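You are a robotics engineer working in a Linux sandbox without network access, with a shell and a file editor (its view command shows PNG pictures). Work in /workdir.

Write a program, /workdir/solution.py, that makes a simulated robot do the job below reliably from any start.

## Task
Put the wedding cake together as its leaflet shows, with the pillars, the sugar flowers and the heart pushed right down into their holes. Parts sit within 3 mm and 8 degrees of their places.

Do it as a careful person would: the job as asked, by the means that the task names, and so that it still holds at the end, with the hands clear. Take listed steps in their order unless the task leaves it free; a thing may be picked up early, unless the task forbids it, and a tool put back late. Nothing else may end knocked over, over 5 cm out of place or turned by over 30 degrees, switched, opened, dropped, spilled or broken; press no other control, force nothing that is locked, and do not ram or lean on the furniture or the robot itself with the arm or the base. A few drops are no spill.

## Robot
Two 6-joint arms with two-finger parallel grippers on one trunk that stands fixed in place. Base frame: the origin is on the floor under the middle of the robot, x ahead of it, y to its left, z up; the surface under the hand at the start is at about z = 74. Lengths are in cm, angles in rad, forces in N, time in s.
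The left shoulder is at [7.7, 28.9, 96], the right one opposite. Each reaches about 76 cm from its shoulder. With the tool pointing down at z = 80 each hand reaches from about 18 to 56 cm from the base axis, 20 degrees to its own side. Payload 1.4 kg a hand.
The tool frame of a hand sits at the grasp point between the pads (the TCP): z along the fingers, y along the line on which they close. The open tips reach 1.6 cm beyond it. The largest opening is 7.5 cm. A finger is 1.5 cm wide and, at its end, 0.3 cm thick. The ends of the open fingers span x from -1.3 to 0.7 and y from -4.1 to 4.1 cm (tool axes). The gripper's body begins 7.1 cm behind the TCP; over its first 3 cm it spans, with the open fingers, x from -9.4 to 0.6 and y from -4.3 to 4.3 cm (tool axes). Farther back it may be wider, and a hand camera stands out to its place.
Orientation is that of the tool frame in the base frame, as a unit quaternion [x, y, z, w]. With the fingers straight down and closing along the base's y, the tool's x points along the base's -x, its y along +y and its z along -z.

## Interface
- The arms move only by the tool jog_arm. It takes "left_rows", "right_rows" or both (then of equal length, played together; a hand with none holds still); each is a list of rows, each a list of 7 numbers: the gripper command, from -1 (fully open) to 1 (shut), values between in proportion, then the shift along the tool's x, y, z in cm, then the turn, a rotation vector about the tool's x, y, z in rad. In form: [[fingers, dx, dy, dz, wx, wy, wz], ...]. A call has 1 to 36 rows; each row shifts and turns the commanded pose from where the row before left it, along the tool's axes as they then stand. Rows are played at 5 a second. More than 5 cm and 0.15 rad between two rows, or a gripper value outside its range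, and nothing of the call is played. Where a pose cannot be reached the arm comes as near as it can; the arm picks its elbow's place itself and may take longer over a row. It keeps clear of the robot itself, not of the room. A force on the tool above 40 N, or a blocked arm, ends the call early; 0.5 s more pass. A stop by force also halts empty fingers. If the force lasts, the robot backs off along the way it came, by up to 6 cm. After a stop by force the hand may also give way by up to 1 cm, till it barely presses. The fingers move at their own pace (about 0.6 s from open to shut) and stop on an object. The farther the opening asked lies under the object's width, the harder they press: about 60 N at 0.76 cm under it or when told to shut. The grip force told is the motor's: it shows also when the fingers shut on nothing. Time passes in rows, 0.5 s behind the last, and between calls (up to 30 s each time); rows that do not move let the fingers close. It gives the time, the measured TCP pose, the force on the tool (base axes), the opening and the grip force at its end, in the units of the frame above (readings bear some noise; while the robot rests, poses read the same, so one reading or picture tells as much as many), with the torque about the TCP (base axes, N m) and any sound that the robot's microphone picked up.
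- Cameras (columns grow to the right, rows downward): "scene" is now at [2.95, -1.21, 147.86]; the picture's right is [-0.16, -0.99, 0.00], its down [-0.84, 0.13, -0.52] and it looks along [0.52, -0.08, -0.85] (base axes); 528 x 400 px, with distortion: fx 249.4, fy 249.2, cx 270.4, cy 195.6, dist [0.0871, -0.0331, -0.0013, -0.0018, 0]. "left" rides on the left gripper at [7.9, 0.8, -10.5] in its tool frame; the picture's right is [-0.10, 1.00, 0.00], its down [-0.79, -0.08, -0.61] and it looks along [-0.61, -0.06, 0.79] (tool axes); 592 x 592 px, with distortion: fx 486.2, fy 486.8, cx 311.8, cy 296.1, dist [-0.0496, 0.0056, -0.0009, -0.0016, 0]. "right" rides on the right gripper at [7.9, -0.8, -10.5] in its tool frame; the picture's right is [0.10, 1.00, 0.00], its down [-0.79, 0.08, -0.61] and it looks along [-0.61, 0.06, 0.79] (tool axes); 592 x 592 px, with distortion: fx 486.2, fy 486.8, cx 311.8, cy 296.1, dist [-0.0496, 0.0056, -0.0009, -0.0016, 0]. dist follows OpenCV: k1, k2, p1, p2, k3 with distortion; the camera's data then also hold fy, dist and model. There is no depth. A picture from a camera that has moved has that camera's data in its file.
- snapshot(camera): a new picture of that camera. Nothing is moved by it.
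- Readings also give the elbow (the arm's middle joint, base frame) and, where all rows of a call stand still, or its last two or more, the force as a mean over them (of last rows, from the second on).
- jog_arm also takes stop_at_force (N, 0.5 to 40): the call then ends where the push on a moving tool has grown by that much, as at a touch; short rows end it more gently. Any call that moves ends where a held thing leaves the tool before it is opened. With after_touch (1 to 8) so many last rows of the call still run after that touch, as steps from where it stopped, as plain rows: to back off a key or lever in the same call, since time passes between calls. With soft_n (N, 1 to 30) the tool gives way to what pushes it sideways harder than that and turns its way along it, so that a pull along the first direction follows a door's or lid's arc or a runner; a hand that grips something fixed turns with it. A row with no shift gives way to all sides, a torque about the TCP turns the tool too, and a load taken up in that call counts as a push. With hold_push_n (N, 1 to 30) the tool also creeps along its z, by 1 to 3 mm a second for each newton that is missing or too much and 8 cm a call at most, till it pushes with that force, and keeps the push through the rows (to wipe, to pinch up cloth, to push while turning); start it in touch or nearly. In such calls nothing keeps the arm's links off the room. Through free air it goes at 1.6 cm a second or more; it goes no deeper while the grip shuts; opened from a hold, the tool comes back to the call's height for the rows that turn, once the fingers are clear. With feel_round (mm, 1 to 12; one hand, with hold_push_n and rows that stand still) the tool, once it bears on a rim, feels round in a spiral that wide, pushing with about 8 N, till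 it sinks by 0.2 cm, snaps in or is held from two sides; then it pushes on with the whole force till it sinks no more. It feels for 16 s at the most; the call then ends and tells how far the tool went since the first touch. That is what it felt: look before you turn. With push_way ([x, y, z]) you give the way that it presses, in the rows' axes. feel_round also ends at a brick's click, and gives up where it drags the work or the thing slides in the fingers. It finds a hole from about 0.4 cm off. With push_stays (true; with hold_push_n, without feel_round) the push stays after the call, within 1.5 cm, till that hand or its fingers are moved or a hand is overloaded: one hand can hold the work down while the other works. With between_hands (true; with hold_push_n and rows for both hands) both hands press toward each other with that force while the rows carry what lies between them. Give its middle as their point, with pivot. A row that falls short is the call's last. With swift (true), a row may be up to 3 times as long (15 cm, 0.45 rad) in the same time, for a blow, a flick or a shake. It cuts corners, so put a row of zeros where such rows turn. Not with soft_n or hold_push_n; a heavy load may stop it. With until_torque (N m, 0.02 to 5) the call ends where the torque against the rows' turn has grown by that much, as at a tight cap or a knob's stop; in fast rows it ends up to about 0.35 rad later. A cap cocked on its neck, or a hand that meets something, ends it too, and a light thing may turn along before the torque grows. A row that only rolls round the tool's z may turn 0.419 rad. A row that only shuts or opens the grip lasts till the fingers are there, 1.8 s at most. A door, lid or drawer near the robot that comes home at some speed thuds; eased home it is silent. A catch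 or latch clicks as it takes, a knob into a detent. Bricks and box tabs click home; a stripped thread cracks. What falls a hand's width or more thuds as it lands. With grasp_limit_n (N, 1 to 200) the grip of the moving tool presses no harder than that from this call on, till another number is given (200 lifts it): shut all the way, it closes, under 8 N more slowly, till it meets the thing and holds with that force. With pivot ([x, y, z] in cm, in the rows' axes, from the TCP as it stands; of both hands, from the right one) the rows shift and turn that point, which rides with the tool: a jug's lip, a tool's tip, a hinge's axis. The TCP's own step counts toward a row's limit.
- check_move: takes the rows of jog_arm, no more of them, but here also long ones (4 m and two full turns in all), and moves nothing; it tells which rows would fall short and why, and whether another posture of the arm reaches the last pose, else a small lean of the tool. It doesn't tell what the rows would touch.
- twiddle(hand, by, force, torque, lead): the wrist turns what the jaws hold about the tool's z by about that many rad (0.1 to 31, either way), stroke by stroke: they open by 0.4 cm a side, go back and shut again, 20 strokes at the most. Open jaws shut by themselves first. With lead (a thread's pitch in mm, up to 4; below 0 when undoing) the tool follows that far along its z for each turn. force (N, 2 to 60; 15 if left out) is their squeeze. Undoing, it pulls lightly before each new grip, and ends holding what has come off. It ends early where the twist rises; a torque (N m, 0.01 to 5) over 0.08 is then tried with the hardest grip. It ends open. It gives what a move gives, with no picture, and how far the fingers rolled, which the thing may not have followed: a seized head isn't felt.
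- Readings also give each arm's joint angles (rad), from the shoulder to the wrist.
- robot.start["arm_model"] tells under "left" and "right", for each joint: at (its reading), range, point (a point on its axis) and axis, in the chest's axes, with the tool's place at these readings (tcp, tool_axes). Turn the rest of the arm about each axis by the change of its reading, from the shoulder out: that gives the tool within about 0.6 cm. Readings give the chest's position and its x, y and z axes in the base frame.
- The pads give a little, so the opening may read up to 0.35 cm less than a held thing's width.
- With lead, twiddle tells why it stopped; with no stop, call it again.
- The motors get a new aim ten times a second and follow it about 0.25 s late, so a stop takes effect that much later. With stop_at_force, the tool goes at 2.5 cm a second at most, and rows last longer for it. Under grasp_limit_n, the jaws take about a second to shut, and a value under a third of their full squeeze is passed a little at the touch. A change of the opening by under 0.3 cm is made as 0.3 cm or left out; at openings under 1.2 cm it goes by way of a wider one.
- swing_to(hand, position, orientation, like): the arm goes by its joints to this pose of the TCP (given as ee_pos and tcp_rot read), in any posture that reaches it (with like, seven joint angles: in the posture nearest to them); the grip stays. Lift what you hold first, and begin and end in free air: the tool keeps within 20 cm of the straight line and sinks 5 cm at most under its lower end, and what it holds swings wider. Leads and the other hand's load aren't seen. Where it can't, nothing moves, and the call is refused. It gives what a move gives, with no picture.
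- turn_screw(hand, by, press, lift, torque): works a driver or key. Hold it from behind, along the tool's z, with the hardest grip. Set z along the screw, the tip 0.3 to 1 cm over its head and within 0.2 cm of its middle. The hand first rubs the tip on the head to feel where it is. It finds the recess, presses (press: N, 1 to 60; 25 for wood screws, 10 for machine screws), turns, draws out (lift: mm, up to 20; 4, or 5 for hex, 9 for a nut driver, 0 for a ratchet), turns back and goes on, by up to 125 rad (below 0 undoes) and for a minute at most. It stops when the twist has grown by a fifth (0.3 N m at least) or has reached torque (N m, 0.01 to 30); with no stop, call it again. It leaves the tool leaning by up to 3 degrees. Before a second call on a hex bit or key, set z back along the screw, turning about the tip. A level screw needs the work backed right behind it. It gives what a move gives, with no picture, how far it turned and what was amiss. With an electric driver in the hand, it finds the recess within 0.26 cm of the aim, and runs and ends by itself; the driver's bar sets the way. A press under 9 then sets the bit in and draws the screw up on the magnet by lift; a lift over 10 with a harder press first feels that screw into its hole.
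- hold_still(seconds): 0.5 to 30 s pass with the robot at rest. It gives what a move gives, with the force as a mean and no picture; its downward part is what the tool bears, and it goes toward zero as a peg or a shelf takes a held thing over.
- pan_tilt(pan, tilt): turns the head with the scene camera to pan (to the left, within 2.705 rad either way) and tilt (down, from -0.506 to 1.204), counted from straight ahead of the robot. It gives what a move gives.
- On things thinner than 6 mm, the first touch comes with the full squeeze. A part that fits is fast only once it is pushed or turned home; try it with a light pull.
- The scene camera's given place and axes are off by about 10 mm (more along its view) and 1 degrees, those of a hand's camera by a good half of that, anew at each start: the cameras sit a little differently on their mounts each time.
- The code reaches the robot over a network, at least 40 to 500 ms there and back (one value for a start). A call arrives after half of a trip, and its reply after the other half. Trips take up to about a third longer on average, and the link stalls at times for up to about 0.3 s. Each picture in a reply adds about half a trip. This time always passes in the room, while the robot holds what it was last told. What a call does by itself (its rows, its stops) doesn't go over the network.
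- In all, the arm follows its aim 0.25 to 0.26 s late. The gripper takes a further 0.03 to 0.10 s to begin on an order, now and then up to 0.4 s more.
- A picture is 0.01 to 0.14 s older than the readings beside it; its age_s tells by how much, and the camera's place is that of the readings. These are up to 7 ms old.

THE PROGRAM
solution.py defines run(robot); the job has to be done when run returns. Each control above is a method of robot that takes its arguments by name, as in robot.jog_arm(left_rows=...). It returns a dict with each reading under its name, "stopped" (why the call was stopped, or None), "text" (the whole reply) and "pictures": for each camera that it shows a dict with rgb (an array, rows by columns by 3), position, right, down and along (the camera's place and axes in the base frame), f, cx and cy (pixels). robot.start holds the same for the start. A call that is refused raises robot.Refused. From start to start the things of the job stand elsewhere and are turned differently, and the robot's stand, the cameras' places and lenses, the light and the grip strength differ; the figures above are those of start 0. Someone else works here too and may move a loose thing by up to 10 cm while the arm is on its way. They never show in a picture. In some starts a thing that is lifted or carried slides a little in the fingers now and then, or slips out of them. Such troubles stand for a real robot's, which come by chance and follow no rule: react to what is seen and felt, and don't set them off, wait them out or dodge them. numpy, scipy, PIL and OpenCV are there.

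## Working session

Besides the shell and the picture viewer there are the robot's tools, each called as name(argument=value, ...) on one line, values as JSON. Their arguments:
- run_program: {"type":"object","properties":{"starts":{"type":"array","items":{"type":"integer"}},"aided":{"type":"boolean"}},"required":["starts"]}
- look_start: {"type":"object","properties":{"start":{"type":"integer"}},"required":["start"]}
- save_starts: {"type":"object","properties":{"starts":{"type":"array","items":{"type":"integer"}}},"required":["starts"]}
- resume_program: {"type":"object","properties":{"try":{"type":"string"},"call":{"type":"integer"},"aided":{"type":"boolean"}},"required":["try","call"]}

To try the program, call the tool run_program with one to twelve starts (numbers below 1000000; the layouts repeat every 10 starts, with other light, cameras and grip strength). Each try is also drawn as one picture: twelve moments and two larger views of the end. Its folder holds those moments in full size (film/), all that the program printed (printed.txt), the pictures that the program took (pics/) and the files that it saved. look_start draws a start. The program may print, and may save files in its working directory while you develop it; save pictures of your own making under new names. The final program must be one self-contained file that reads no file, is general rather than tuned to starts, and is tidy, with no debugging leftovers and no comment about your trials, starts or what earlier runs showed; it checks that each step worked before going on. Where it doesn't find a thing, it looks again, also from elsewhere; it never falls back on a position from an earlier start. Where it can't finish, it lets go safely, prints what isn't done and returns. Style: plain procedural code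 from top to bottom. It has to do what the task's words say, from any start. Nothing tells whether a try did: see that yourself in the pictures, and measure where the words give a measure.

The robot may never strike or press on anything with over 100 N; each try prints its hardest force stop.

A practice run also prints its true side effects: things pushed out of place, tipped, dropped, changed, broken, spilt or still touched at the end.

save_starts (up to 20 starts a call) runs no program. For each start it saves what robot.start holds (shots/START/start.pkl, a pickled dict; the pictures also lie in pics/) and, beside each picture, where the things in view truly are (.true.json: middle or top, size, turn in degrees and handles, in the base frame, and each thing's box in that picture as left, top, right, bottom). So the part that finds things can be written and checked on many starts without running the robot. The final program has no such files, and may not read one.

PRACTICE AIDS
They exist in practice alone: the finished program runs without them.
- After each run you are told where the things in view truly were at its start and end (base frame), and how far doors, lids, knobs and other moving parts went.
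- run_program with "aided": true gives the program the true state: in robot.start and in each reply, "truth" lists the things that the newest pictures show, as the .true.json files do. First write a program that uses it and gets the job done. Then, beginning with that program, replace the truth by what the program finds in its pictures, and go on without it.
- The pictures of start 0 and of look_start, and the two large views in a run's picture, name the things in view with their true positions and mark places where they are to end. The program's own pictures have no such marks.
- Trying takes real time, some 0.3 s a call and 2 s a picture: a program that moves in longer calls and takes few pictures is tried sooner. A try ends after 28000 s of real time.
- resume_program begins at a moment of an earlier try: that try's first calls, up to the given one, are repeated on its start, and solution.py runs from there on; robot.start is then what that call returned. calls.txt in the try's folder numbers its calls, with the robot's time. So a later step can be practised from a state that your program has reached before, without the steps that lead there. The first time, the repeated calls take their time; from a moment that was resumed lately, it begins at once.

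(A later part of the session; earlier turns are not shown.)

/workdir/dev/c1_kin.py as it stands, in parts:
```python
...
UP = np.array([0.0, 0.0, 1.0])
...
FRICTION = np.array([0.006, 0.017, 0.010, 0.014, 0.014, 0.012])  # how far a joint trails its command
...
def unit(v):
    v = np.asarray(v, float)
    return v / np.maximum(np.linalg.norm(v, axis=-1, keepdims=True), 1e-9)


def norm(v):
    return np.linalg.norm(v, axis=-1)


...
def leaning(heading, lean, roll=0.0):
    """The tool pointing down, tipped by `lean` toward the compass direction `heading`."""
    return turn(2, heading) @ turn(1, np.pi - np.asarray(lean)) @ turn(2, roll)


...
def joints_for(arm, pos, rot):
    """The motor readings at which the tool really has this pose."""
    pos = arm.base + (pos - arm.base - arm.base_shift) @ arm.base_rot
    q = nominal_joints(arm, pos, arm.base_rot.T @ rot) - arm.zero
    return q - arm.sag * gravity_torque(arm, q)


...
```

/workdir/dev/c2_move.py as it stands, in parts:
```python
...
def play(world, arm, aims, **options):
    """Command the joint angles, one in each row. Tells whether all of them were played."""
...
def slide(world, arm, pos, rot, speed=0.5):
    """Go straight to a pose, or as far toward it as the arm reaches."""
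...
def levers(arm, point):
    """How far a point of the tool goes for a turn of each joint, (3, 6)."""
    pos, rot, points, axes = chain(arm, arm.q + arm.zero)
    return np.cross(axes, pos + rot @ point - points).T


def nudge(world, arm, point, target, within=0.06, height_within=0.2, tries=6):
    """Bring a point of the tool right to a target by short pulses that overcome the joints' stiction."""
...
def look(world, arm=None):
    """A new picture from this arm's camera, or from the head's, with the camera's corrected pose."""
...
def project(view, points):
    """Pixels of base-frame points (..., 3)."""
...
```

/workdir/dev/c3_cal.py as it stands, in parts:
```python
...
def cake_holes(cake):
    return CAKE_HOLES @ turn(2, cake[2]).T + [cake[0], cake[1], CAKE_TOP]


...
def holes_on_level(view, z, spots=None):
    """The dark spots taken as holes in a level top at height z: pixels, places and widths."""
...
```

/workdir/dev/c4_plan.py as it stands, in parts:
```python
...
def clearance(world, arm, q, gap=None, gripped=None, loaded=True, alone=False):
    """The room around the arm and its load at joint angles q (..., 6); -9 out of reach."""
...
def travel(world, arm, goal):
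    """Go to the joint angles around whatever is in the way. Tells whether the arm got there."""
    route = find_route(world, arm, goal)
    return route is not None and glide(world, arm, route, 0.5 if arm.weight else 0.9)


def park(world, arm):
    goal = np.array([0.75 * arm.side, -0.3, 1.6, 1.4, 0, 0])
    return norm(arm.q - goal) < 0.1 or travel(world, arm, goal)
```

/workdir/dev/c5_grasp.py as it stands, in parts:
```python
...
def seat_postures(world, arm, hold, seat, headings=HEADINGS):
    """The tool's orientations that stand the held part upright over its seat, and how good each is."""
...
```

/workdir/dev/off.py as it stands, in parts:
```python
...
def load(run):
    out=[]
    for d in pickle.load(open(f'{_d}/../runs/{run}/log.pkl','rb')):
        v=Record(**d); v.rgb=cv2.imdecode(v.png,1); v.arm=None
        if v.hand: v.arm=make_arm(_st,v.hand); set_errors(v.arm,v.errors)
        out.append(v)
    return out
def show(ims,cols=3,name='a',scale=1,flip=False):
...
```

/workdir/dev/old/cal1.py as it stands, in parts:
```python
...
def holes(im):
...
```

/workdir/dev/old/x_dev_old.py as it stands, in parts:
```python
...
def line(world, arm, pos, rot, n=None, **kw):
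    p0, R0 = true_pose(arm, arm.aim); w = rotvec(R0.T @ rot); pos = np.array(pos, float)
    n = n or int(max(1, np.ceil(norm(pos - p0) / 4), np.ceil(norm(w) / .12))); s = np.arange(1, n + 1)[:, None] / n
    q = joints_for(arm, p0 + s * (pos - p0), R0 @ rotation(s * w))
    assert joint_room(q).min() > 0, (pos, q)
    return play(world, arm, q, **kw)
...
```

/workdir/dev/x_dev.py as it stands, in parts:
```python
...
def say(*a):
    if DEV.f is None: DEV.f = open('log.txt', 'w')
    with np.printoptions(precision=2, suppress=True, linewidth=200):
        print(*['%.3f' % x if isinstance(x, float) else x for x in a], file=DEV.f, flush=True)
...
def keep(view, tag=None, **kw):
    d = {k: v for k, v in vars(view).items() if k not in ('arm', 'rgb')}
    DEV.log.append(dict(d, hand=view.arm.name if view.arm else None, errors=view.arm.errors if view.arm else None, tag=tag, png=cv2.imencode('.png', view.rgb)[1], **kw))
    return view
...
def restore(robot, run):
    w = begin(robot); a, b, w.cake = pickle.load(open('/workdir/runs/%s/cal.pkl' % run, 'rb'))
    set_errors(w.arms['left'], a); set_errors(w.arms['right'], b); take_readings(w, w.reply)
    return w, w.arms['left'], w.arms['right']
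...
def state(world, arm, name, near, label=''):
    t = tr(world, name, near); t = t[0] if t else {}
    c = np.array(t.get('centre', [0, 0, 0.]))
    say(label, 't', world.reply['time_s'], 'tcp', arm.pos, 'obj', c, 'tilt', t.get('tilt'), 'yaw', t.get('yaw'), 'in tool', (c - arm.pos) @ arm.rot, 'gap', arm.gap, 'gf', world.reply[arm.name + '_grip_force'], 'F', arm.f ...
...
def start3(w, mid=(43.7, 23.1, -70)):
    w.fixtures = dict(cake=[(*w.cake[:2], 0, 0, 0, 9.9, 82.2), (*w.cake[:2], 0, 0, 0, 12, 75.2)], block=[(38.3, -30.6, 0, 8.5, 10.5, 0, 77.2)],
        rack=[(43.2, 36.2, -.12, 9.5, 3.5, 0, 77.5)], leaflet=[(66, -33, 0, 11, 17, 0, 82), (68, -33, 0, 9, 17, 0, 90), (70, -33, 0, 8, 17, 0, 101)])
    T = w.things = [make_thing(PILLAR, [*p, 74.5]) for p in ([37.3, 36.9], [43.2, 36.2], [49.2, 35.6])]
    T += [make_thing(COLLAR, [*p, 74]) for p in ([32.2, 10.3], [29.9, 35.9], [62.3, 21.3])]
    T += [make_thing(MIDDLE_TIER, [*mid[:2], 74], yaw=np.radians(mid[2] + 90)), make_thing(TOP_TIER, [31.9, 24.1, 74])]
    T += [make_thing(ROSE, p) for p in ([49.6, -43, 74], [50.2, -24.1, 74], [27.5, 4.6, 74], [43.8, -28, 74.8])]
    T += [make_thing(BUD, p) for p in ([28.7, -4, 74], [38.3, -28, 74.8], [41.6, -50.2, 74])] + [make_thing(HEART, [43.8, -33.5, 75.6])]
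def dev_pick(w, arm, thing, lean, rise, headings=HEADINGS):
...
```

```bash
cd /workdir; for r in 007 008 009 010 011; do ls runs/${r}_start3 | tr '\n' ' '; ls runs/${r}_start3/pics | wc -l; done; ls runs/010_start3/pics | head -40 | tr '\n' ' '; cat dev/old/x_dev_old.py | sed -n '/def dev_cake/,$p' | cut -c1-220; sed -n '/def dev_cal/,/^def [a-c,e-z]/p' dev/old/x_dev_old.py | head -5
```

```text
calls.txt film film.png log.pkl log.txt pics printed.txt solution.py 42
calls.txt film film.png log.txt printed.txt solution.py 0
calls.txt film film.png log.pkl log.txt pics printed.txt solution.py 28
calls.txt film film.png log.pkl log.txt pics printed.txt solution.py 44
calls.txt film film.png log.pkl log.txt pics printed.txt solution.py 24
071_left.json 071_left.png 079_left.json 079_left.png 084_right.json 084_right.png 086_right.json 086_right.png 087_left.json 087_left.png 102_left.json 102_left.png 108_left.json 108_left.png 113_right.json 113_right.png 116_right.json 116_right.png 117_left.json 117_left.png 130_left.json 130_left.png 137_left.json 137_left.png 142_right.json 142_right.png 144_right.json 144_right.png 145_left.json 145_left.png 159_left.json 159_left.png 166_left.json 166_left.png 170_right.json 170_right.png 172_right.json 172_right.png 173_left.json 173_left.png def dev_cake(world):
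    t = tr(world, 'bottom cake tier')[0]
    world.cake = np.array([*t['centre'][:2], np.radians(t['yaw'] + 90)]); world.cake_guess = world.cake.copy(); say('true cake', world.cake)
FRICTION = np.array([.005, .021, .015, .015, .016, .02])
def settle(world, arm, pos, rot, point=np.zeros(3), tol=.1, tries=6):
    goal = joints_for(arm, pos, rot)
    for k in range(tries):
        miss = arm.pos + arm.rot @ point - pos - rot @ point
        say('   settle', k, miss, (goal - arm.q) * 1000)
        if norm(miss) < tol: break
        e = goal - arm.q
        play(world, arm, [np.where(np.abs(e) > [.002, .003, .004, .005, .005, .01], goal + np.sign(e) * FRICTION, arm.q)])
def sync(world, arm, q=None):
    q = arm.q.copy() if q is None else q; p, rot = chain(arm, q)[:2]
    r = world.robot.swing_to(hand=arm.name, position=list(map(float, p)), orientation=list(map(float, Rotation.from_matrix(rot).as_quat())))
    arm.aim = q; take_readings(world, r)
def restore(robot, run):
    w = begin(robot); a, b, w.cake = pickle.load(open('/workdir/runs/%s/cal.pkl' % run, 'rb'))
    set_errors(w.arms['left'], a); set_errors(w.arms['right'], b); take_readings(w, robot.start)
    for arm in w.arms.values(): sync(w, arm)
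    return w, w.arms['left'], w.arms['right']
def dither(world, arm, pos, rot):
    g = joints_for(arm, pos, rot); amp = FRICTION * [2.5, 1.6, 1.7, 1.7, 1.7, 1.6]
    play(world, arm, [g + amp * (-1) ** i * a for i, a in enumerate(np.linspace(1.1, .5, 6))] + [g])
def note(world):
    r = world.reply; t = r['text'].split('\n')
    return [x for x in t if not x.startswith(('left_', 'right_', 'chest', 'head pan', 'time_s', 'left joints', 'right joints'))], r['stopped']
def state(world, arm, name, near, label=''):
    t = tr(world, name, near); t = t[0] if t else {}
    c = np.array(t.get('centre', [0, 0, 0.]))
    say(label, 't', world.reply['time_s'], 'tcp', arm.pos, 'obj', c, 'tilt', t.get('tilt'), 'yaw', t.get('yaw'), 'in tool', (c - arm.pos) @ arm.rot, 'gap', arm.gap, 'gf', world.reply[arm.name + '_grip_force'], 'F', arm.f
def ease(world, arm, aims, speed=1.0, still=2, **kw):
    way = np.vstack([arm.aim, spaced(arm, aims, 1.0, .03)]); pos, rot = chain(arm, way)[:2]
    d = np.maximum(norm(np.diff(pos, axis=0)) / 4.5, norm(rotvec(rot[:-1].transpose(0, 2, 1) @ rot[1:])) / .14) + 1e-6
    s = np.r_[0, np.cumsum(d)]; v = [.3, .6]; n = int(np.ceil(s[-1] / speed + 2.2))
    k = np.arange(n); v = np.minimum(1, np.minimum((k + .6) / 2.2, (n - k - .4) / 3)); u = np.cumsum(v) / v.sum() * s[-1]
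    q = np.column_stack([np.interp(u, s, way[:, j]) for j in range(6)])
    return play(world, arm, list(q) + [q[-1]] * still, **kw)
def goto(world, arm, pos, rot, straight=True, **kw):
    p0, R0 = true_pose(arm, arm.aim); w = rotvec(R0.T @ rot); s = np.linspace(0, 1, 9)[1:, None] if straight else np.ones((1, 1))
    q = joints_for(arm, p0 + s * (np.array(pos) - p0), R0 @ rotation(s * w)); assert joint_room(q).min() > 0, (pos, q)
    return ease(world, arm, q, **kw)
def jac(arm, point):
    pos, rot, P, A = chain(arm, arm.q + arm.zero); return np.cross(A, pos + rot @ point - P).T
W0 = np.array([.007, .022, .014, .014, .016, .014])
def nudge(world, arm, point, target, tol=.04, ztol=.15, tries=8):
    for k in range(tries):
        miss = target - arm.pos - arm.rot @ point
        if norm(miss[:2]) < tol and abs(miss[2]) < ztol: break
        J = jac(arm, point); dq = np.zeros(6)
        if abs(miss[2]) > ztol: dq[[1, 3, 4]] = np.linalg.solve(J[:, [1, 3, 4]], miss)
        else: dq[[3, 4]] = np.linalg.solve(J[:2, [3, 4]], miss[:2])
        dq[np.abs(dq) * norm(J.T) < tol / 2] = 0; q = arm.q.copy()
        big = np.abs(dq) > .012
        play(world, arm, [q + np.sign(dq) * W0 + np.where(big, dq * 1.3, 2.2 * dq), q + dq + big * np.sign(dq) * W0 * .8, q + dq])
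    return k, target - arm.pos - arm.rot @ point
def aim_camera(arm, target, heading, lean, dist, v=-.3):
    R = leaning(heading, lean); d = R @ arm.cam_rot @ unit([0, v, 1])
    return np.array(target) - d * dist - R @ arm.cam_pos, R
def truth_all(world):
    for t in world.reply.get('truth', []): say('    ', t)
def dev_cal(world, arm, count=12):
    rng = np.random.default_rng(1); C = np.array([*world.cake[:2], CAKE_TOP]); views = []; Q = []
    az0 = np.arctan2(*(C - arm.base)[1::-1])
    while len(Q) < 150:
        R = leaning(az0 + rng.uniform(-.9, .9), rng.uniform(-.2, .8), rng.uniform(-.8, .8))ls: cannot access 'runs/008_start3/pics': No such file or directory
```

```bash
cd /workdir; sed -n '/def dev_cal/,$p' dev/old/x_dev_old.py | cut -c1-200; dev/o <<'E'
f=lambda n:cv2.imread(f'runs/010_start3/pics/{n}.png')[::-1,::-1,::-1]
show([f(n) for n in ['084_right','079_left','113_right','108_left']],4,scale=.85)
E
```

```text
def dev_cal(world, arm, count=12):
    rng = np.random.default_rng(1); C = np.array([*world.cake[:2], CAKE_TOP]); views = []; Q = []
    az0 = np.arctan2(*(C - arm.base)[1::-1])
    while len(Q) < 150:
        R = leaning(az0 + rng.uniform(-.9, .9), rng.uniform(-.2, .8), rng.uniform(-.8, .8))
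        d = R @ arm.cam_rot @ unit([rng.uniform(-.1, .1), rng.uniform(-.25, -.08), 1])
        cam = C - d * rng.uniform(21, 32); p = cam - R @ arm.cam_pos; q = nominal_joints(arm, p, R)
        if joint_room(q) < .15 or q[2] < .4 or p[2] < 91 or cam[2] < 97 or p[0] < 28 or d[2] > -.55 or (p + R @ [-9.4, 0, -7])[2] < 94: continue
        Q.append(q)
    Q = np.array(Q); ch = [0]
    while len(ch) < count: ch.append(int(norm(Q[:, None] - Q[ch]).min(1).argmax()))
    while ch:
        i = min(ch, key=lambda i: norm(Q[i] - arm.aim)); ch.remove(i)
        play(world, arm, [Q[i]]); v = look(world, arm); add_sight(world, v, 4.5); views.append(v)
    arm.tips = find_fingertips(views); t = time.process_time()
    e = calibrate(world)
    say('cal', arm.name, len(arm.sights), e, world.cake, 'cpu', time.process_time() - t, arm.cam_shift, np.degrees(arm.zero), arm.tips is not None)
def dev_cake(world):
    t = tr(world, 'bottom cake tier')[0]
    world.cake = np.array([*t['centre'][:2], np.radians(t['yaw'] + 90)]); world.cake_guess = world.cake.copy(); say('true cake', world.cake)
FRICTION = np.array([.005, .021, .015, .015, .016, .02])
def settle(world, arm, pos, rot, point=np.zeros(3), tol=.1, tries=6):
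    goal = joints_for(arm, pos, rot)
    for k in range(tries):
        miss = arm.pos + arm.rot @ point - pos - rot @ point
        say('   settle', k, miss, (goal - arm.q) * 1000)
        if norm(miss) < tol: break
        e = goal - arm.q
        play(world, arm, [np.where(np.abs(e) > [.002, .003, .004, .005, .005, .01], goal + np.sign(e) * FRICTION, arm.q)])
def sync(world, arm, q=None):
    q = arm.q.copy() if q is None else q; p, rot = chain(arm, q)[:2]
    r = world.robot.swing_to(hand=arm.name, position=list(map(float, p)), orientation=list(map(float, Rotation.from_matrix(rot).as_quat())))
    arm.aim = q; take_readings(world, r)
def restore(robot, run):
    w = begin(robot); a, b, w.cake = pickle.load(open('/workdir/runs/%s/cal.pkl' % run, 'rb'))
    set_errors(w.arms['left'], a); set_errors(w.arms['right'], b); take_readings(w, robot.start)
    for arm in w.arms.values(): sync(w, arm)
    return w, w.arms['left'], w.arms['right']
def dither(world, arm, pos, rot):
    g = joints_for(arm, pos, rot); amp = FRICTION * [2.5, 1.6, 1.7, 1.7, 1.7, 1.6]
    play(world, arm, [g + amp * (-1) ** i * a for i, a in enumerate(np.linspace(1.1, .5, 6))] + [g])
def note(world):
    r = world.reply; t = r['text'].split('\n')
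    return [x for x in t if not x.startswith(('left_', 'right_', 'chest', 'head pan', 'time_s', 'left joints', 'right joints'))], r['stopped']
def state(world, arm, name, near, label=''):
    t = tr(world, name, near); t = t[0] if t else {}
    c = np.array(t.get('centre', [0, 0, 0.]))
    say(label, 't', world.reply['time_s'], 'tcp', arm.pos, 'obj', c, 'tilt', t.get('tilt'), 'yaw', t.get('yaw'), 'in tool', (c - arm.pos) @ arm.rot, 'gap', arm.gap, 'gf', world.reply[arm.name + '_grip
def ease(world, arm, aims, speed=1.0, still=2, **kw):
    way = np.vstack([arm.aim, spaced(arm, aims, 1.0, .03)]); pos, rot = chain(arm, way)[:2]
    d = np.maximum(norm(np.diff(pos, axis=0)) / 4.5, norm(rotvec(rot[:-1].transpose(0, 2, 1) @ rot[1:])) / .14) + 1e-6
    s = np.r_[0, np.cumsum(d)]; v = [.3, .6]; n = int(np.ceil(s[-1] / speed + 2.2))
    k = np.arange(n); v = np.minimum(1, np.minimum((k + .6) / 2.2, (n - k - .4) / 3)); u = np.cumsum(v) / v.sum() * s[-1]
    q = np.column_stack([np.interp(u, s, way[:, j]) for j in range(6)])
    return play(world, arm, list(q) + [q[-1]] * still, **kw)
def goto(world, arm, pos, rot, straight=True, **kw):
    p0, R0 = true_pose(arm, arm.aim); w = rotvec(R0.T @ rot); s = np.linspace(0, 1, 9)[1:, None] if straight else np.ones((1, 1))
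    q = joints_for(arm, p0 + s * (np.array(pos) - p0), R0 @ rotation(s * w)); assert joint_room(q).min() > 0, (pos, q)
    return ease(world, arm, q, **kw)
def jac(arm, point):
    pos, rot, P, A = chain(arm, arm.q + arm.zero); return np.cross(A, pos + rot @ point - P).T
W0 = np.array([.007, .022, .014, .014, .016, .014])
def nudge(world, arm, point, target, tol=.04, ztol=.15, tries=8):
    for k in range(tries):
        miss = target - arm.pos - arm.rot @ point
        if norm(miss[:2]) < tol and abs(miss[2]) < ztol: break
        J = jac(arm, point); dq = np.zeros(6)
        if abs(miss[2]) > ztol: dq[[1, 3, 4]] = np.linalg.solve(J[:, [1, 3, 4]], miss)
        else: dq[[3, 4]] = np.linalg.solve(J[:2, [3, 4]], miss[:2])
        dq[np.abs(dq) * norm(J.T) < tol / 2] = 0; q = arm.q.copy()
        big = np.abs(dq) > .012
        play(world, arm, [q + np.sign(dq) * W0 + np.where(big, dq * 1.3, 2.2 * dq), q + dq + big * np.sign(dq) * W0 * .8, q + dq])
    return k, target - arm.pos - arm.rot @ point
def aim_camera(arm, target, heading, lean, dist, v=-.3):
    R = leaning(heading, lean); d = R @ arm.cam_rot @ unit([0, v, 1])
    return np.array(target) - d * dist - R @ arm.cam_pos, R
def truth_all(world):
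    for t in world.reply.get('truth', []): say('    ', t)
```

View /workdir/v/a.png

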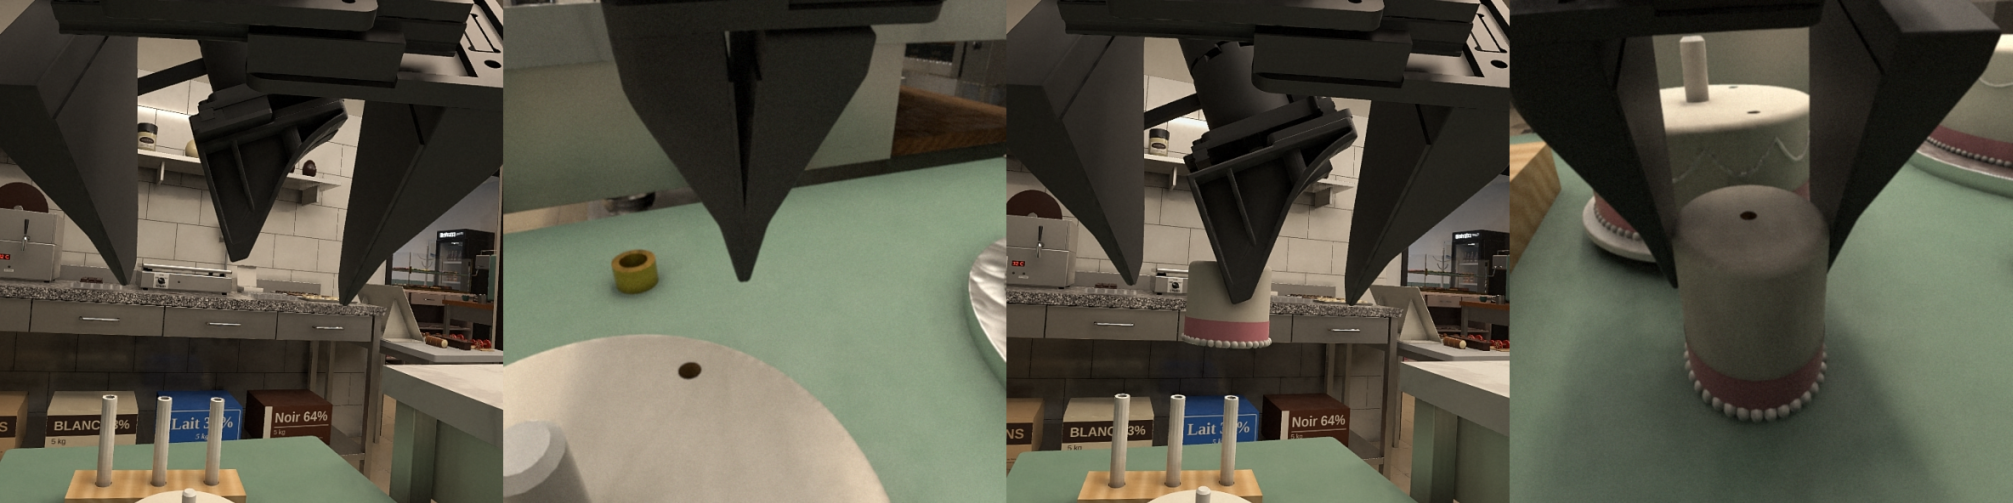

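```bash
cd /workdir; ls runs/007_start3/pics/*.png | xargs -n1 basename | tr '\n' ' '; ls runs/009_start3/pics/*.png | xargs -n1 basename | tr '\n' ' '; dev/o <<'E'
import glob
F=sorted(glob.glob('runs/007_start3/pics/*.png'))
f=lambda n:cv2.imread(n)[::-1,::-1,::-1]
show([f(F[i])[150:550,100:500] for i in [2,3,4,5,8,9,12,13,-2,-1]],5,scale=.95)
E
```

```text
070_right.png 073_right.png 077_right.png 082_right.png 085_right.png 087_right.png 090_right.png 095_right.png 099_right.png 102_right.png 107_right.png 110_right.png 112_right.png 115_right.png 120_right.png 123_right.png 126_right.png 131_right.png 134_right.png 136_right.png 139_right.png 076_right.png 088_right.png 090_right.png 103_right.png 106_right.png 119_right.png 121_right.png 134_right.png 136_right.png 143_right.png 145_right.png 158_right.png 160_right.png 523_right.png 
```

View /workdir/v/a.png

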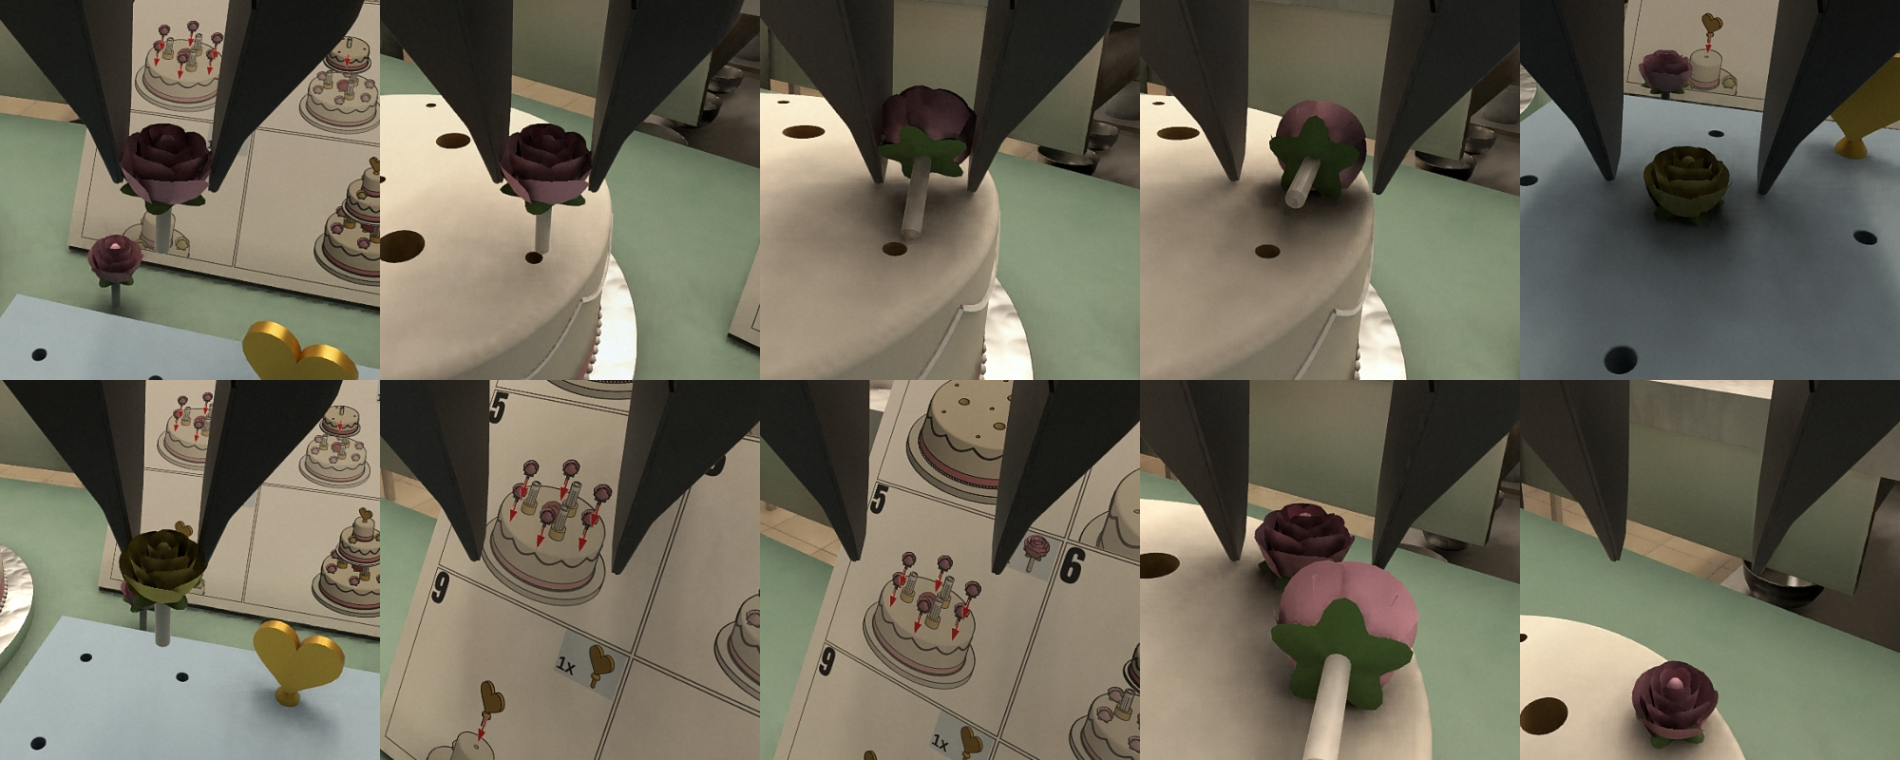

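```bash
cd /workdir; cat >> dev/x_dev.py <<'E'
def sink(w, arm, point, depth, rows=3):
    start = arm.q; step = -depth / levers(arm, point)[2, 1]; e = np.eye(6)[1]
    play(w, arm, [start + e * (step * (i + 1) / rows + FRICTION[1] * np.sign(step)) for i in range(rows)] + [start + e * (step + FRICTION[1] * np.sign(step)), start + e * step])
def watch(w, arm, target, worker_heading):
    H, Ln, D = [a.ravel() for a in np.meshgrid(np.radians(np.arange(-170, 180, 10)), np.arange(0, 1.1, .15), [22, 25, 28, 31, 34])]
    R = leaning(H, Ln); d = R @ arm.cam_rot @ unit([0, -.3, 1]); q = joints_for(arm, target - d * D[:, None] - R @ arm.cam_pos, R)
    score = np.minimum(clearance(w, arm, q), 3) / 3 + 2 * np.abs(np.sin(H - worker_heading)) - .05 * D - 2 * np.abs(d[:, 2] + .5) - 9 * (clearance(w, arm, q) < 1.5); i = score.argmax()
    say('watch', H[i], Ln[i], D[i], d[i], score[i]); return travel(w, arm, q[i])
E
cat > dev/e18.py <<'E'
def run(robot):
    w, L, R = restore(robot, '006_start3'); start3(w); holes = cake_holes(w.cake); name = 'sugar rose'
    thing = w.things[11]
    dev_pick(w, R, thing, .45, 5); state(w, R, name, R.pos, 'lifted'); keep(look(w, R), 'lifted')
    for hole, head in ((holes[4], .5), (holes[3], .3), (holes[5], .6)):
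        rots, score = seat_postures(w, R, R.load, hole, np.array([head])); rot = rots[0]; tip = R.load.foot
        assert travel(w, R, joints_for(R, hole - rot @ tip + 3 * UP, rot)); say(watch(w, L, hole + UP, head))
        for h in (1.5, .8, .3):
            slide(w, R, hole - rot @ tip + h * UP, rot); say(nudge(w, R, tip, hole + h * UP)); state(w, R, name, R.pos, 'hover')
            keep(look(w, R), 'hover', hole=hole, tip=tip, axis=R.load.axis); keep(look(w, L), 'hover')
        slide(w, R, R.pos + 3 * UP, rot); park(w, L)
E
./mk dev/e18.py
```

```text
(no output)
```

resume_program(try="runs/012_start3", call=62, aided=true)

```text
start 3: the program ran to its end; ended at 166 s after 67 calls; force stops 0; side effects: cake rose6 is still touched; picture: runs/025_start3/film.png
truly, at the start (base frame, cm): bottom cake tier middle [45.5, -5.0, 78.1], turned -90.0 degrees; middle cake tier middle [50.0, 17.9, 78.7], turned -71.0 degrees; top cake tier middle [31.9, 24.1, 76.6], turned -147.0 degrees; cake pillar middle [37.3, 36.9, 80.7], turned -97.0 degrees; pillar collar middle [62.3, 21.3, 74.8], turned -114.0 degrees; cake pillar middle [43.2, 36.2, 80.7], turned -97.0 degrees; pillar collar middle [32.2, 10.3, 74.8], turned 9.0 degrees; cake pillar middle [49.2, 35.6, 80.7], turned -97.0 degrees; pillar collar middle [29.9, 35.9, 74.8], turned 8.0 degrees; sugar rose middle [49.6, -43.0, 76.2], turned 149.0 degrees; sugar rose middle [50.2, -24.1, 76.2], turned -104.0 degrees; sugar rose middle [28.6, -50.0, 75.0], turned -96.0 degrees; sugar rose middle [27.5, 4.6, 76.2], turned -7.0 degrees; sugar rose middle [32.9, -42.2, 76.1], turned 58.0 degrees; sugar rose middle [43.8, -28.0, 77.0], turned -90.0 degrees; sugar rosebud middle [28.7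, -4.0, 76.1], turned -23.0 degrees
truly, at the end (base frame, cm): bottom cake tier middle [45.5, -5.0, 78.1], turned -90.0 degrees; middle cake tier middle [43.7, 23.1, 78.7], turned -70.0 degrees; top cake tier middle [31.9, 24.1, 76.6], turned -147.0 degrees; cake pillar middle [37.3, 36.9, 80.7], turned -97.0 degrees; pillar collar middle [62.3, 21.3, 74.8], turned -114.0 degrees; cake pillar middle [43.2, 36.2, 80.7], turned -97.0 degrees; pillar collar middle [32.2, 10.3, 74.8], turned 9.0 degrees; cake pillar middle [49.2, 35.6, 80.7], turned -97.0 degrees; pillar collar middle [29.9, 35.9, 74.8], turned 8.0 degrees; sugar rose middle [49.6, -43.0, 76.2], turned 149.0 degrees; sugar rose middle [50.2, -24.1, 76.2], turned -104.0 degrees; sugar rose middle [27.5, 4.6, 76.2], turned -7.0 degrees; sugar rose middle [32.9, -42.2, 76.1], turned 58.0 degrees; sugar rose middle [51.7, -9.7, 86.8], turned -55.0 degrees; sugar rosebud middle [28.7, -4.0, 76.1], turned -23.0 degrees; sugar rosebud middle [41.6, -50.2, 76.0], turned -54.0 degrees
```

```bash
cd /workdir; cat runs/025_start3/log.txt | cut -c1-220 | sed 's/ F .*//' | grep -v '^\['; dev/o <<'E'
V=load('025_start3')[1:]
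ims=[]
for a,b in zip(V[::2],V[1::2]):
    for v,s in ((a,100),(b,60)):
        u=project(v,a.hole+1.5*UP).astype(int); ims.append(cv2.resize(v.rgb[u[1]-s:u[1]+s,u[0]-s:u[0]+s][::-1,::-1],(300,300),interpolation=cv2.INTER_CUBIC))
show(ims,6)
E
```

```text
pick rose score 1.115 heading 0.000
  arrive [-0.2  -0.02 -0.16]
  arrive [-0.54 -0.08  0.02]
  nudged [ 0.05  0.05 -0.19]
  lifted [-0.29 -0.05  4.56] 2.730
lifted t 85.400 tcp [ 43.21 -28.05  83.44] obj [ 43.  -28.   81.3] tilt 1 yaw -90.000 in tool [1.1  0.05 1.85] gap 2.730 gf 36.200
watch -1.222 0.750 28 [ 0.28 -0.85 -0.44] 1.352
True
hover t 95.500 tcp [ 45.2  -13.16  87.92] obj [ 45.1 -13.3  85.9] tilt 1 yaw -61.000 in tool [ 1.02 -0.09  1.75] gap 2.730 gf 35.900
hover t 97.400 tcp [ 45.22 -13.13  87.27] obj [ 45.2 -13.3  85.3] tilt 1 yaw -61.000 in tool [ 0.95 -0.16  1.72] gap 2.730 gf 36.000
hover t 100.600 tcp [ 45.21 -13.12  86.81] obj [ 45.3 -13.4  84.8] tilt 1 yaw -61.000 in tool [ 0.94 -0.29  1.78] gap 2.730 gf 36.200
watch -1.396 0.750 28 [ 0.13 -0.89 -0.44] 1.455
True
hover t 118.300 tcp [38.1  -9.08 87.87] obj [38.1 -9.1 85.9] tilt 1 yaw -72.000 in tool [ 0.86 -0.03  1.77] gap 2.730 gf 36.300
hover t 123.900 tcp [38.13 -9.1  87.25] obj [38.1 -9.1 85.2] tilt 1 yaw -72.000 in tool [0.92 0.01 1.84] gap 2.730 gf 36.900
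hover t 130.600 tcp [38.13 -9.05 86.76] obj [38.2 -9.1 84.7] tilt 0 yaw -72.000 in tool [ 0.85 -0.08  1.88] gap 2.730 gf 36.300
watch -1.047 0.750 28 [ 0.43 -0.79 -0.44] 1.420
True
hover t 151.900 tcp [52.22 -9.   88.02] obj [51.9 -9.6 85.8] tilt 1 yaw -55.000 in tool [ 1.52 -0.31  1.73] gap 2.730 gf 36.300
hover t 156.300 tcp [52.19 -9.01 87.27] obj [52.1 -9.4 85.1] tilt 1 yaw -55.000 in tool [ 1.21 -0.29  1.82] gap 2.730 gf 36.500
hover t 159.400 tcp [52.21 -9.03 86.84] obj [52.1 -9.5 84.7] tilt 1 yaw -55.000 in tool [ 1.26 -0.33  1.76] gap 2.730 gf 36.400
```

View /workdir/v/a.png

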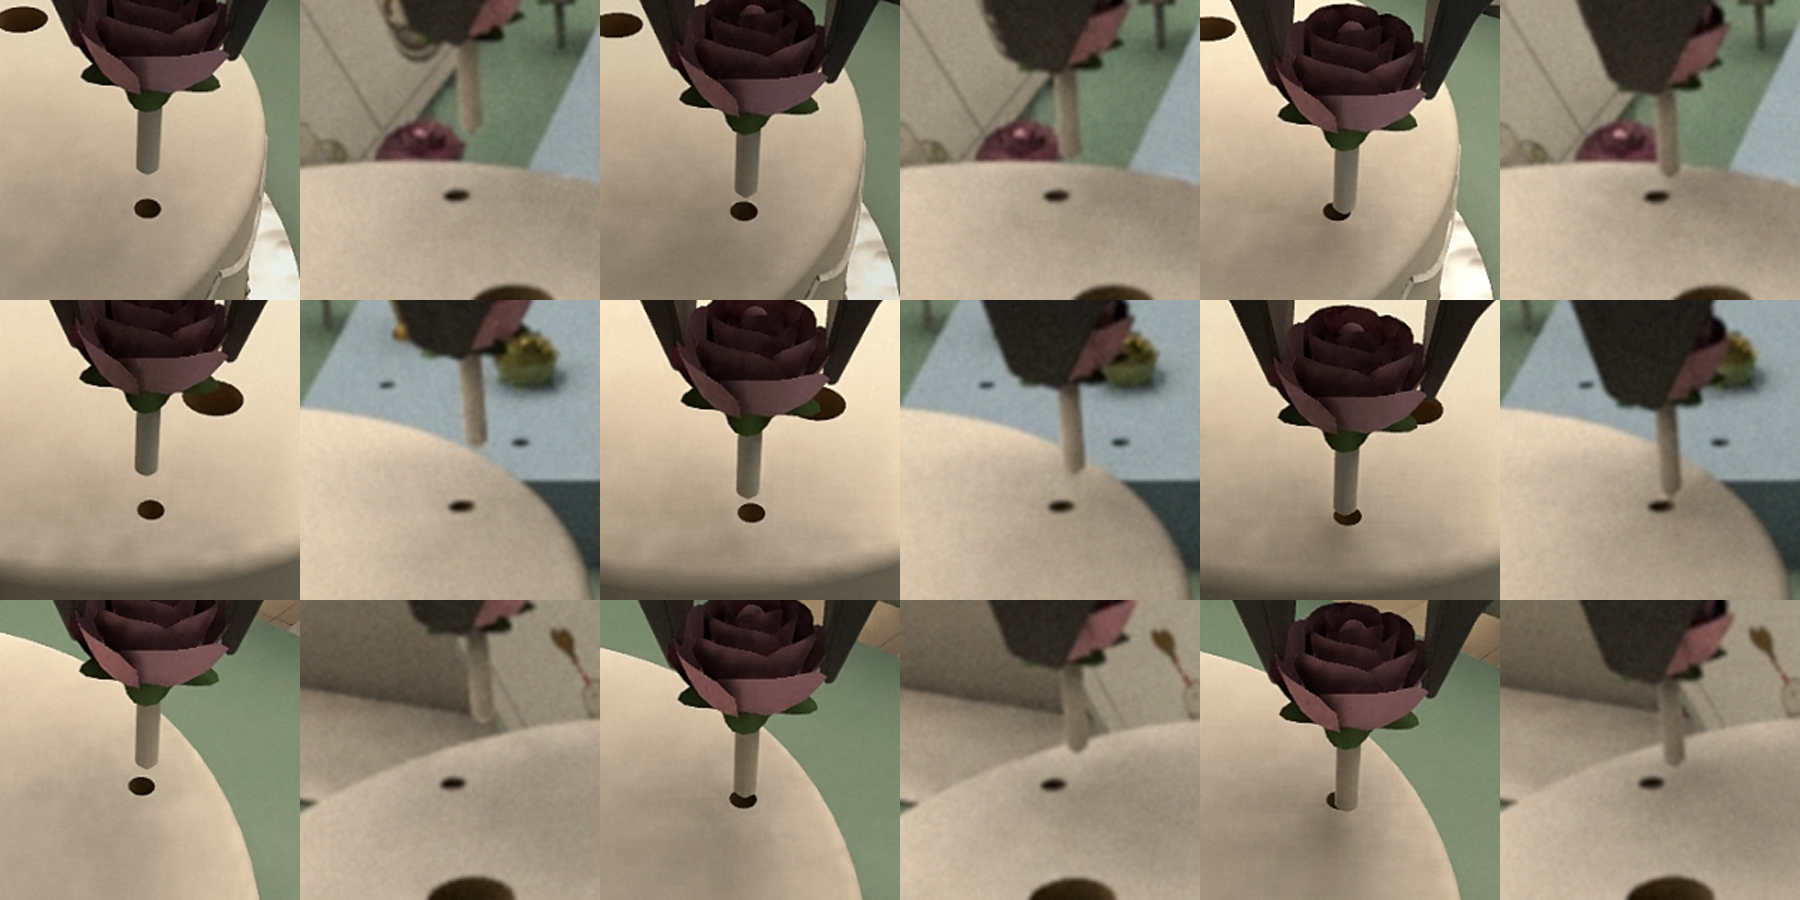

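```bash
cd /workdir; dev/o <<'E'
V=load('025_start3')[1:]
ims=[]
for i in (0,6,8,14):
    a=V[i]; u=project(a,a.tool_pos+a.tool_rot@(a.tip+.3*a.axis)).astype(int); s=28
    ims.append(cv2.resize(a.rgb[u[1]-s:u[1]+s,u[0]-s:u[0]+s][::-1,::-1],(360,360),interpolation=cv2.INTER_CUBIC))
import glob
F=sorted(glob.glob('runs/007_start3/pics/*.png')); im=cv2.imread(F[4])[::-1,::-1,::-1]; ims.append(cv2.resize(im[345:410,222:287],(360,360),interpolation=cv2.INTER_CUBIC))
show(ims,5)
E
```

```text
(no output)
```

View /workdir/v/a.png

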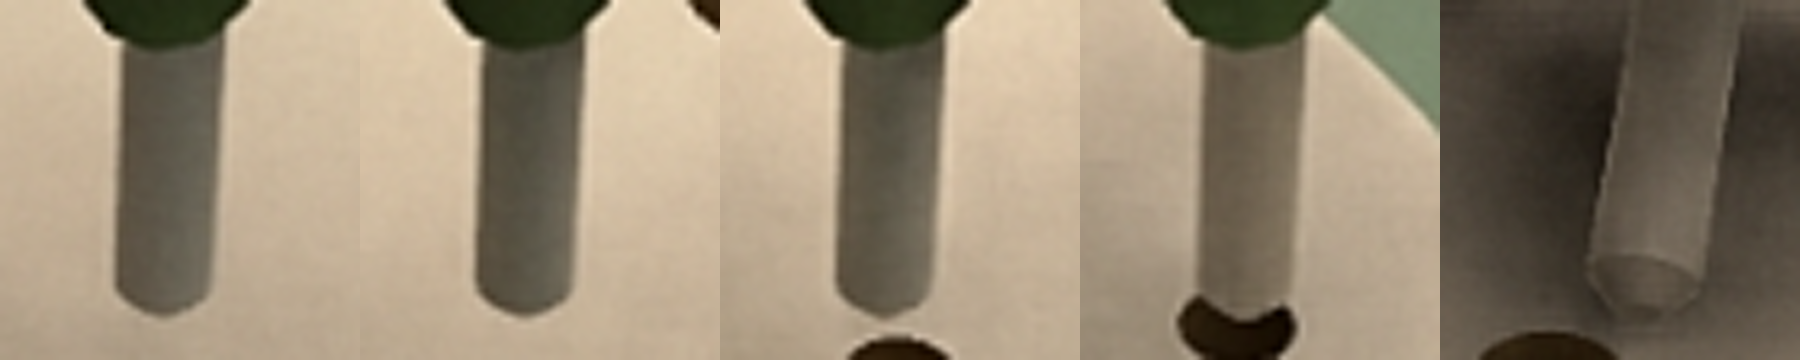

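```bash
cd /workdir; cat > dev/c7_aim.py <<'E'


# ---------------------------------------------------------------- measuring a held part

def sample(view, points, picture=None):
    """A picture's values at base-frame points (rows, columns, 3)."""
    pixels = project(view, points).astype(np.float32)
    picture = view.rgb if picture is None else picture
    return cv2.remap(picture.astype(np.float32), pixels[..., 0], pixels[..., 1], cv2.INTER_LINEAR,
                     borderMode=cv2.BORDER_REPLICATE)


def anchor(view, hole, width, reach):
    """Shift the camera so that the hole is where the picture shows it. Tells whether it shows."""
    pixels, places, widths = holes_on_level(view, hole[2])
    rays = unit(places - view.pos)
    shifts = hole - view.pos - rays * ((hole - view.pos) * rays).sum(1, keepdims=True)
    misses = norm(shifts) + 9 * (np.abs(np.log(widths / width)) > 0.3)
    if not len(misses) or misses.min() > reach:
        return False
    view.pos = view.pos + shifts[misses.argmin()]
    return True


def trace_stem(view, foot, axis, radius, length, reach, hole=None):
    """Find a stem near where it is expected: two points on its axis, the first at its end, and how clear it is."""
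    side = unit(np.cross(axis, foot - view.pos))
    step, half = 0.02, int((1.7 * reach + 2 * radius) / 0.02)
    along, across = np.arange(-1.3, length, 0.04), step * np.arange(-half, half + 1)
    points = foot + along[:, None, None] * axis + across[:, None] * side
    strip = cv2.GaussianBlur(np.log(sample(view, points) + 10), (0, 0), 1.2, sigmaY=1.2)
    sides = np.sqrt(norm(cv2.blur(np.gradient(strip, axis=1), (1, 5))))
    ends = np.sqrt(norm(np.gradient(strip, axis=0)) / 2)
    r = int(round(radius / step))
    if hole is not None:
        rays = points - view.pos
        clear = norm(view.pos + rays * (hole[2] - view.pos[2]) / rays[..., 2:] - hole) > 0.5
        sides, ends = (np.where(clear, m, np.minimum(m, np.median(m))) for m in (sides, ends))
    left, right = np.roll(sides, r, 1), np.roll(sides, -r, 1)
    pairs = (left + right) / 4 + np.minimum(left, right) / 2 - cv2.blur(np.maximum(ends, sides / 2), (r + 1, 1))
    low, high = np.meshgrid(np.arange(-reach, reach, step), np.arange(-0.7 * reach, 0.7 * reach, step))
    low, high = low.ravel(), high.ravel()
    lines = np.rint(half + (low[:, None] + (high - low)[:, None] * along / length) / step).astype(int).clip(0, 2 * half)
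    rows = np.flatnonzero(along > 0.3)
    scores = pairs[rows, lines[:, rows]].mean(1)
    best = (scores - 0.02 * (np.abs(low) + np.abs(high - low)) / reach).argmax()
    rows = np.arange(len(along))
    stem, cap = pairs[rows, lines[best]], cv2.blur(ends, (r, 1))[rows, lines[best]]
    end = max(rows[10:-16], key=lambda i: stem[i + 4:i + 16].mean() - stem[i - 10:i].mean() + cap[i] - 0.03 * abs(along[i]))
    s = np.array([[along[end] + 0.06], [length]])
    return foot + s * axis + (low[best] + (high[best] - low[best]) * s / length) * side, scores[best]


def cross_lines(own, own_line, other, other_line):
    """The end and direction of a line seen by two cameras; the end is the one that the first of them sees."""
    normal = unit(np.cross(*(other_line - other.pos)))
    rays = own_line - own.pos
    end, top = own.pos + rays * ((other.pos - own.pos) @ normal / (rays @ normal))[:, None]
    return end, unit(top - end)
E
dev/o <<'E'
V=load('025_start3')[1:]
ims=[]
import time
for a,b in zip(V[::2],V[1::2]):
    foot=a.tool_pos+a.tool_rot@a.tip; axis=a.tool_rot@a.axis; p0=a.pos.copy(),b.pos.copy()
    ok=anchor(a,a.hole,.6,1),anchor(b,a.hole,.6,1); foot=foot+a.pos-p0[0]; t=time.time()
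    la,sa=trace_stem(a,foot,axis,.25,1.4,.6,a.hole); lb,sb=trace_stem(b,foot,axis,.25,1.4,1.,a.hole)
    e,d=cross_lines(a,la,b,lb)
    print(ok,a.pos-p0[0],b.pos-p0[1],'%.3f %.3f'%(sa,sb),e-a.hole,'incam',(e-a.pos)@a.tool_rot+a.arm.cam_pos,d@a.tool_rot,'%.2f'%(time.time()-t))
    for v,s,l in ((a,60,la),(b,40,lb)):
        u=project(v,a.hole+1.2*UP).astype(int); im=cv2.resize(v.rgb[u[1]-s:u[1]+s,u[0]-s:u[0]+s],(240,240),interpolation=cv2.INTER_CUBIC)
        P=((project(v,l)-u+s+.5)*120/s-.5).round().astype(int); cv2.line(im,tuple(map(int,P[0])),tuple(map(int,P[1])),(255,0,0),1); ims.append(im[::-1,::-1])
show(ims,6)
E
```

```text
(True, True) [0.08 0.1  0.13] [ 0.09  0.17 -0.27] 0.332 0.142 [-0.37 -0.18  1.45] incam [ 2.01 -0.01  3.89] [-0.44  0.   -0.9 ] 0.04
(False, True) [0. 0. 0.] [ 0.09  0.17 -0.26] 0.322 0.141 [-0.31 -0.18  0.72] incam [ 1.86 -0.01  3.95] [-0.45  0.02 -0.89] 0.01
(False, True) [0. 0. 0.] [ 0.1   0.17 -0.25] 0.301 0.161 [-0.27 -0.17 -0.13] incam [ 2.01 -0.01  4.28] [-0.45  0.02 -0.89] 0.01
(True, True) [0.1  0.16 0.15] [ 0.21  0.05 -0.04] 0.372 0.185 [-0.46 -0.02  1.48] incam [ 2.03 -0.01  3.84] [-0.45  0.   -0.89] 0.01
(False, True) [0. 0. 0.] [ 0.2   0.05 -0.04] 0.352 0.186 [-0.36 -0.17  0.69] incam [ 1.88 -0.    3.91] [-0.44 -0.   -0.9 ] 0.01
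(False, False) [0. 0. 0.] [0. 0. 0.] 0.343 0.200 [-0.47 -0.15 -0.08] incam [ 2.14 -0.01  4.11] [-0.44  0.   -0.9 ] 0.01
(True, True) [-0.09 -0.21 -0.22] [-0.06  0.25 -0.49] 0.272 0.180 [-0.57 -0.58  1.32] incam [ 2.08 -0.05  3.72] [-0.44  0.03 -0.9 ] 0.01
(False, True) [0. 0. 0.] [-0.07  0.24 -0.49] 0.287 0.099 [-0.5  -0.33  0.93] incam [ 1.97 -0.02  3.63] [-0.44  0.   -0.9 ] 0.02
(False, False) [0. 0. 0.] [0. 0. 0.] 0.262 0.101 [-0.47 -0.4   0.95] incam [ 1.84 -0.02  3.19] [-0.39 -0.   -0.92] 0.01
```

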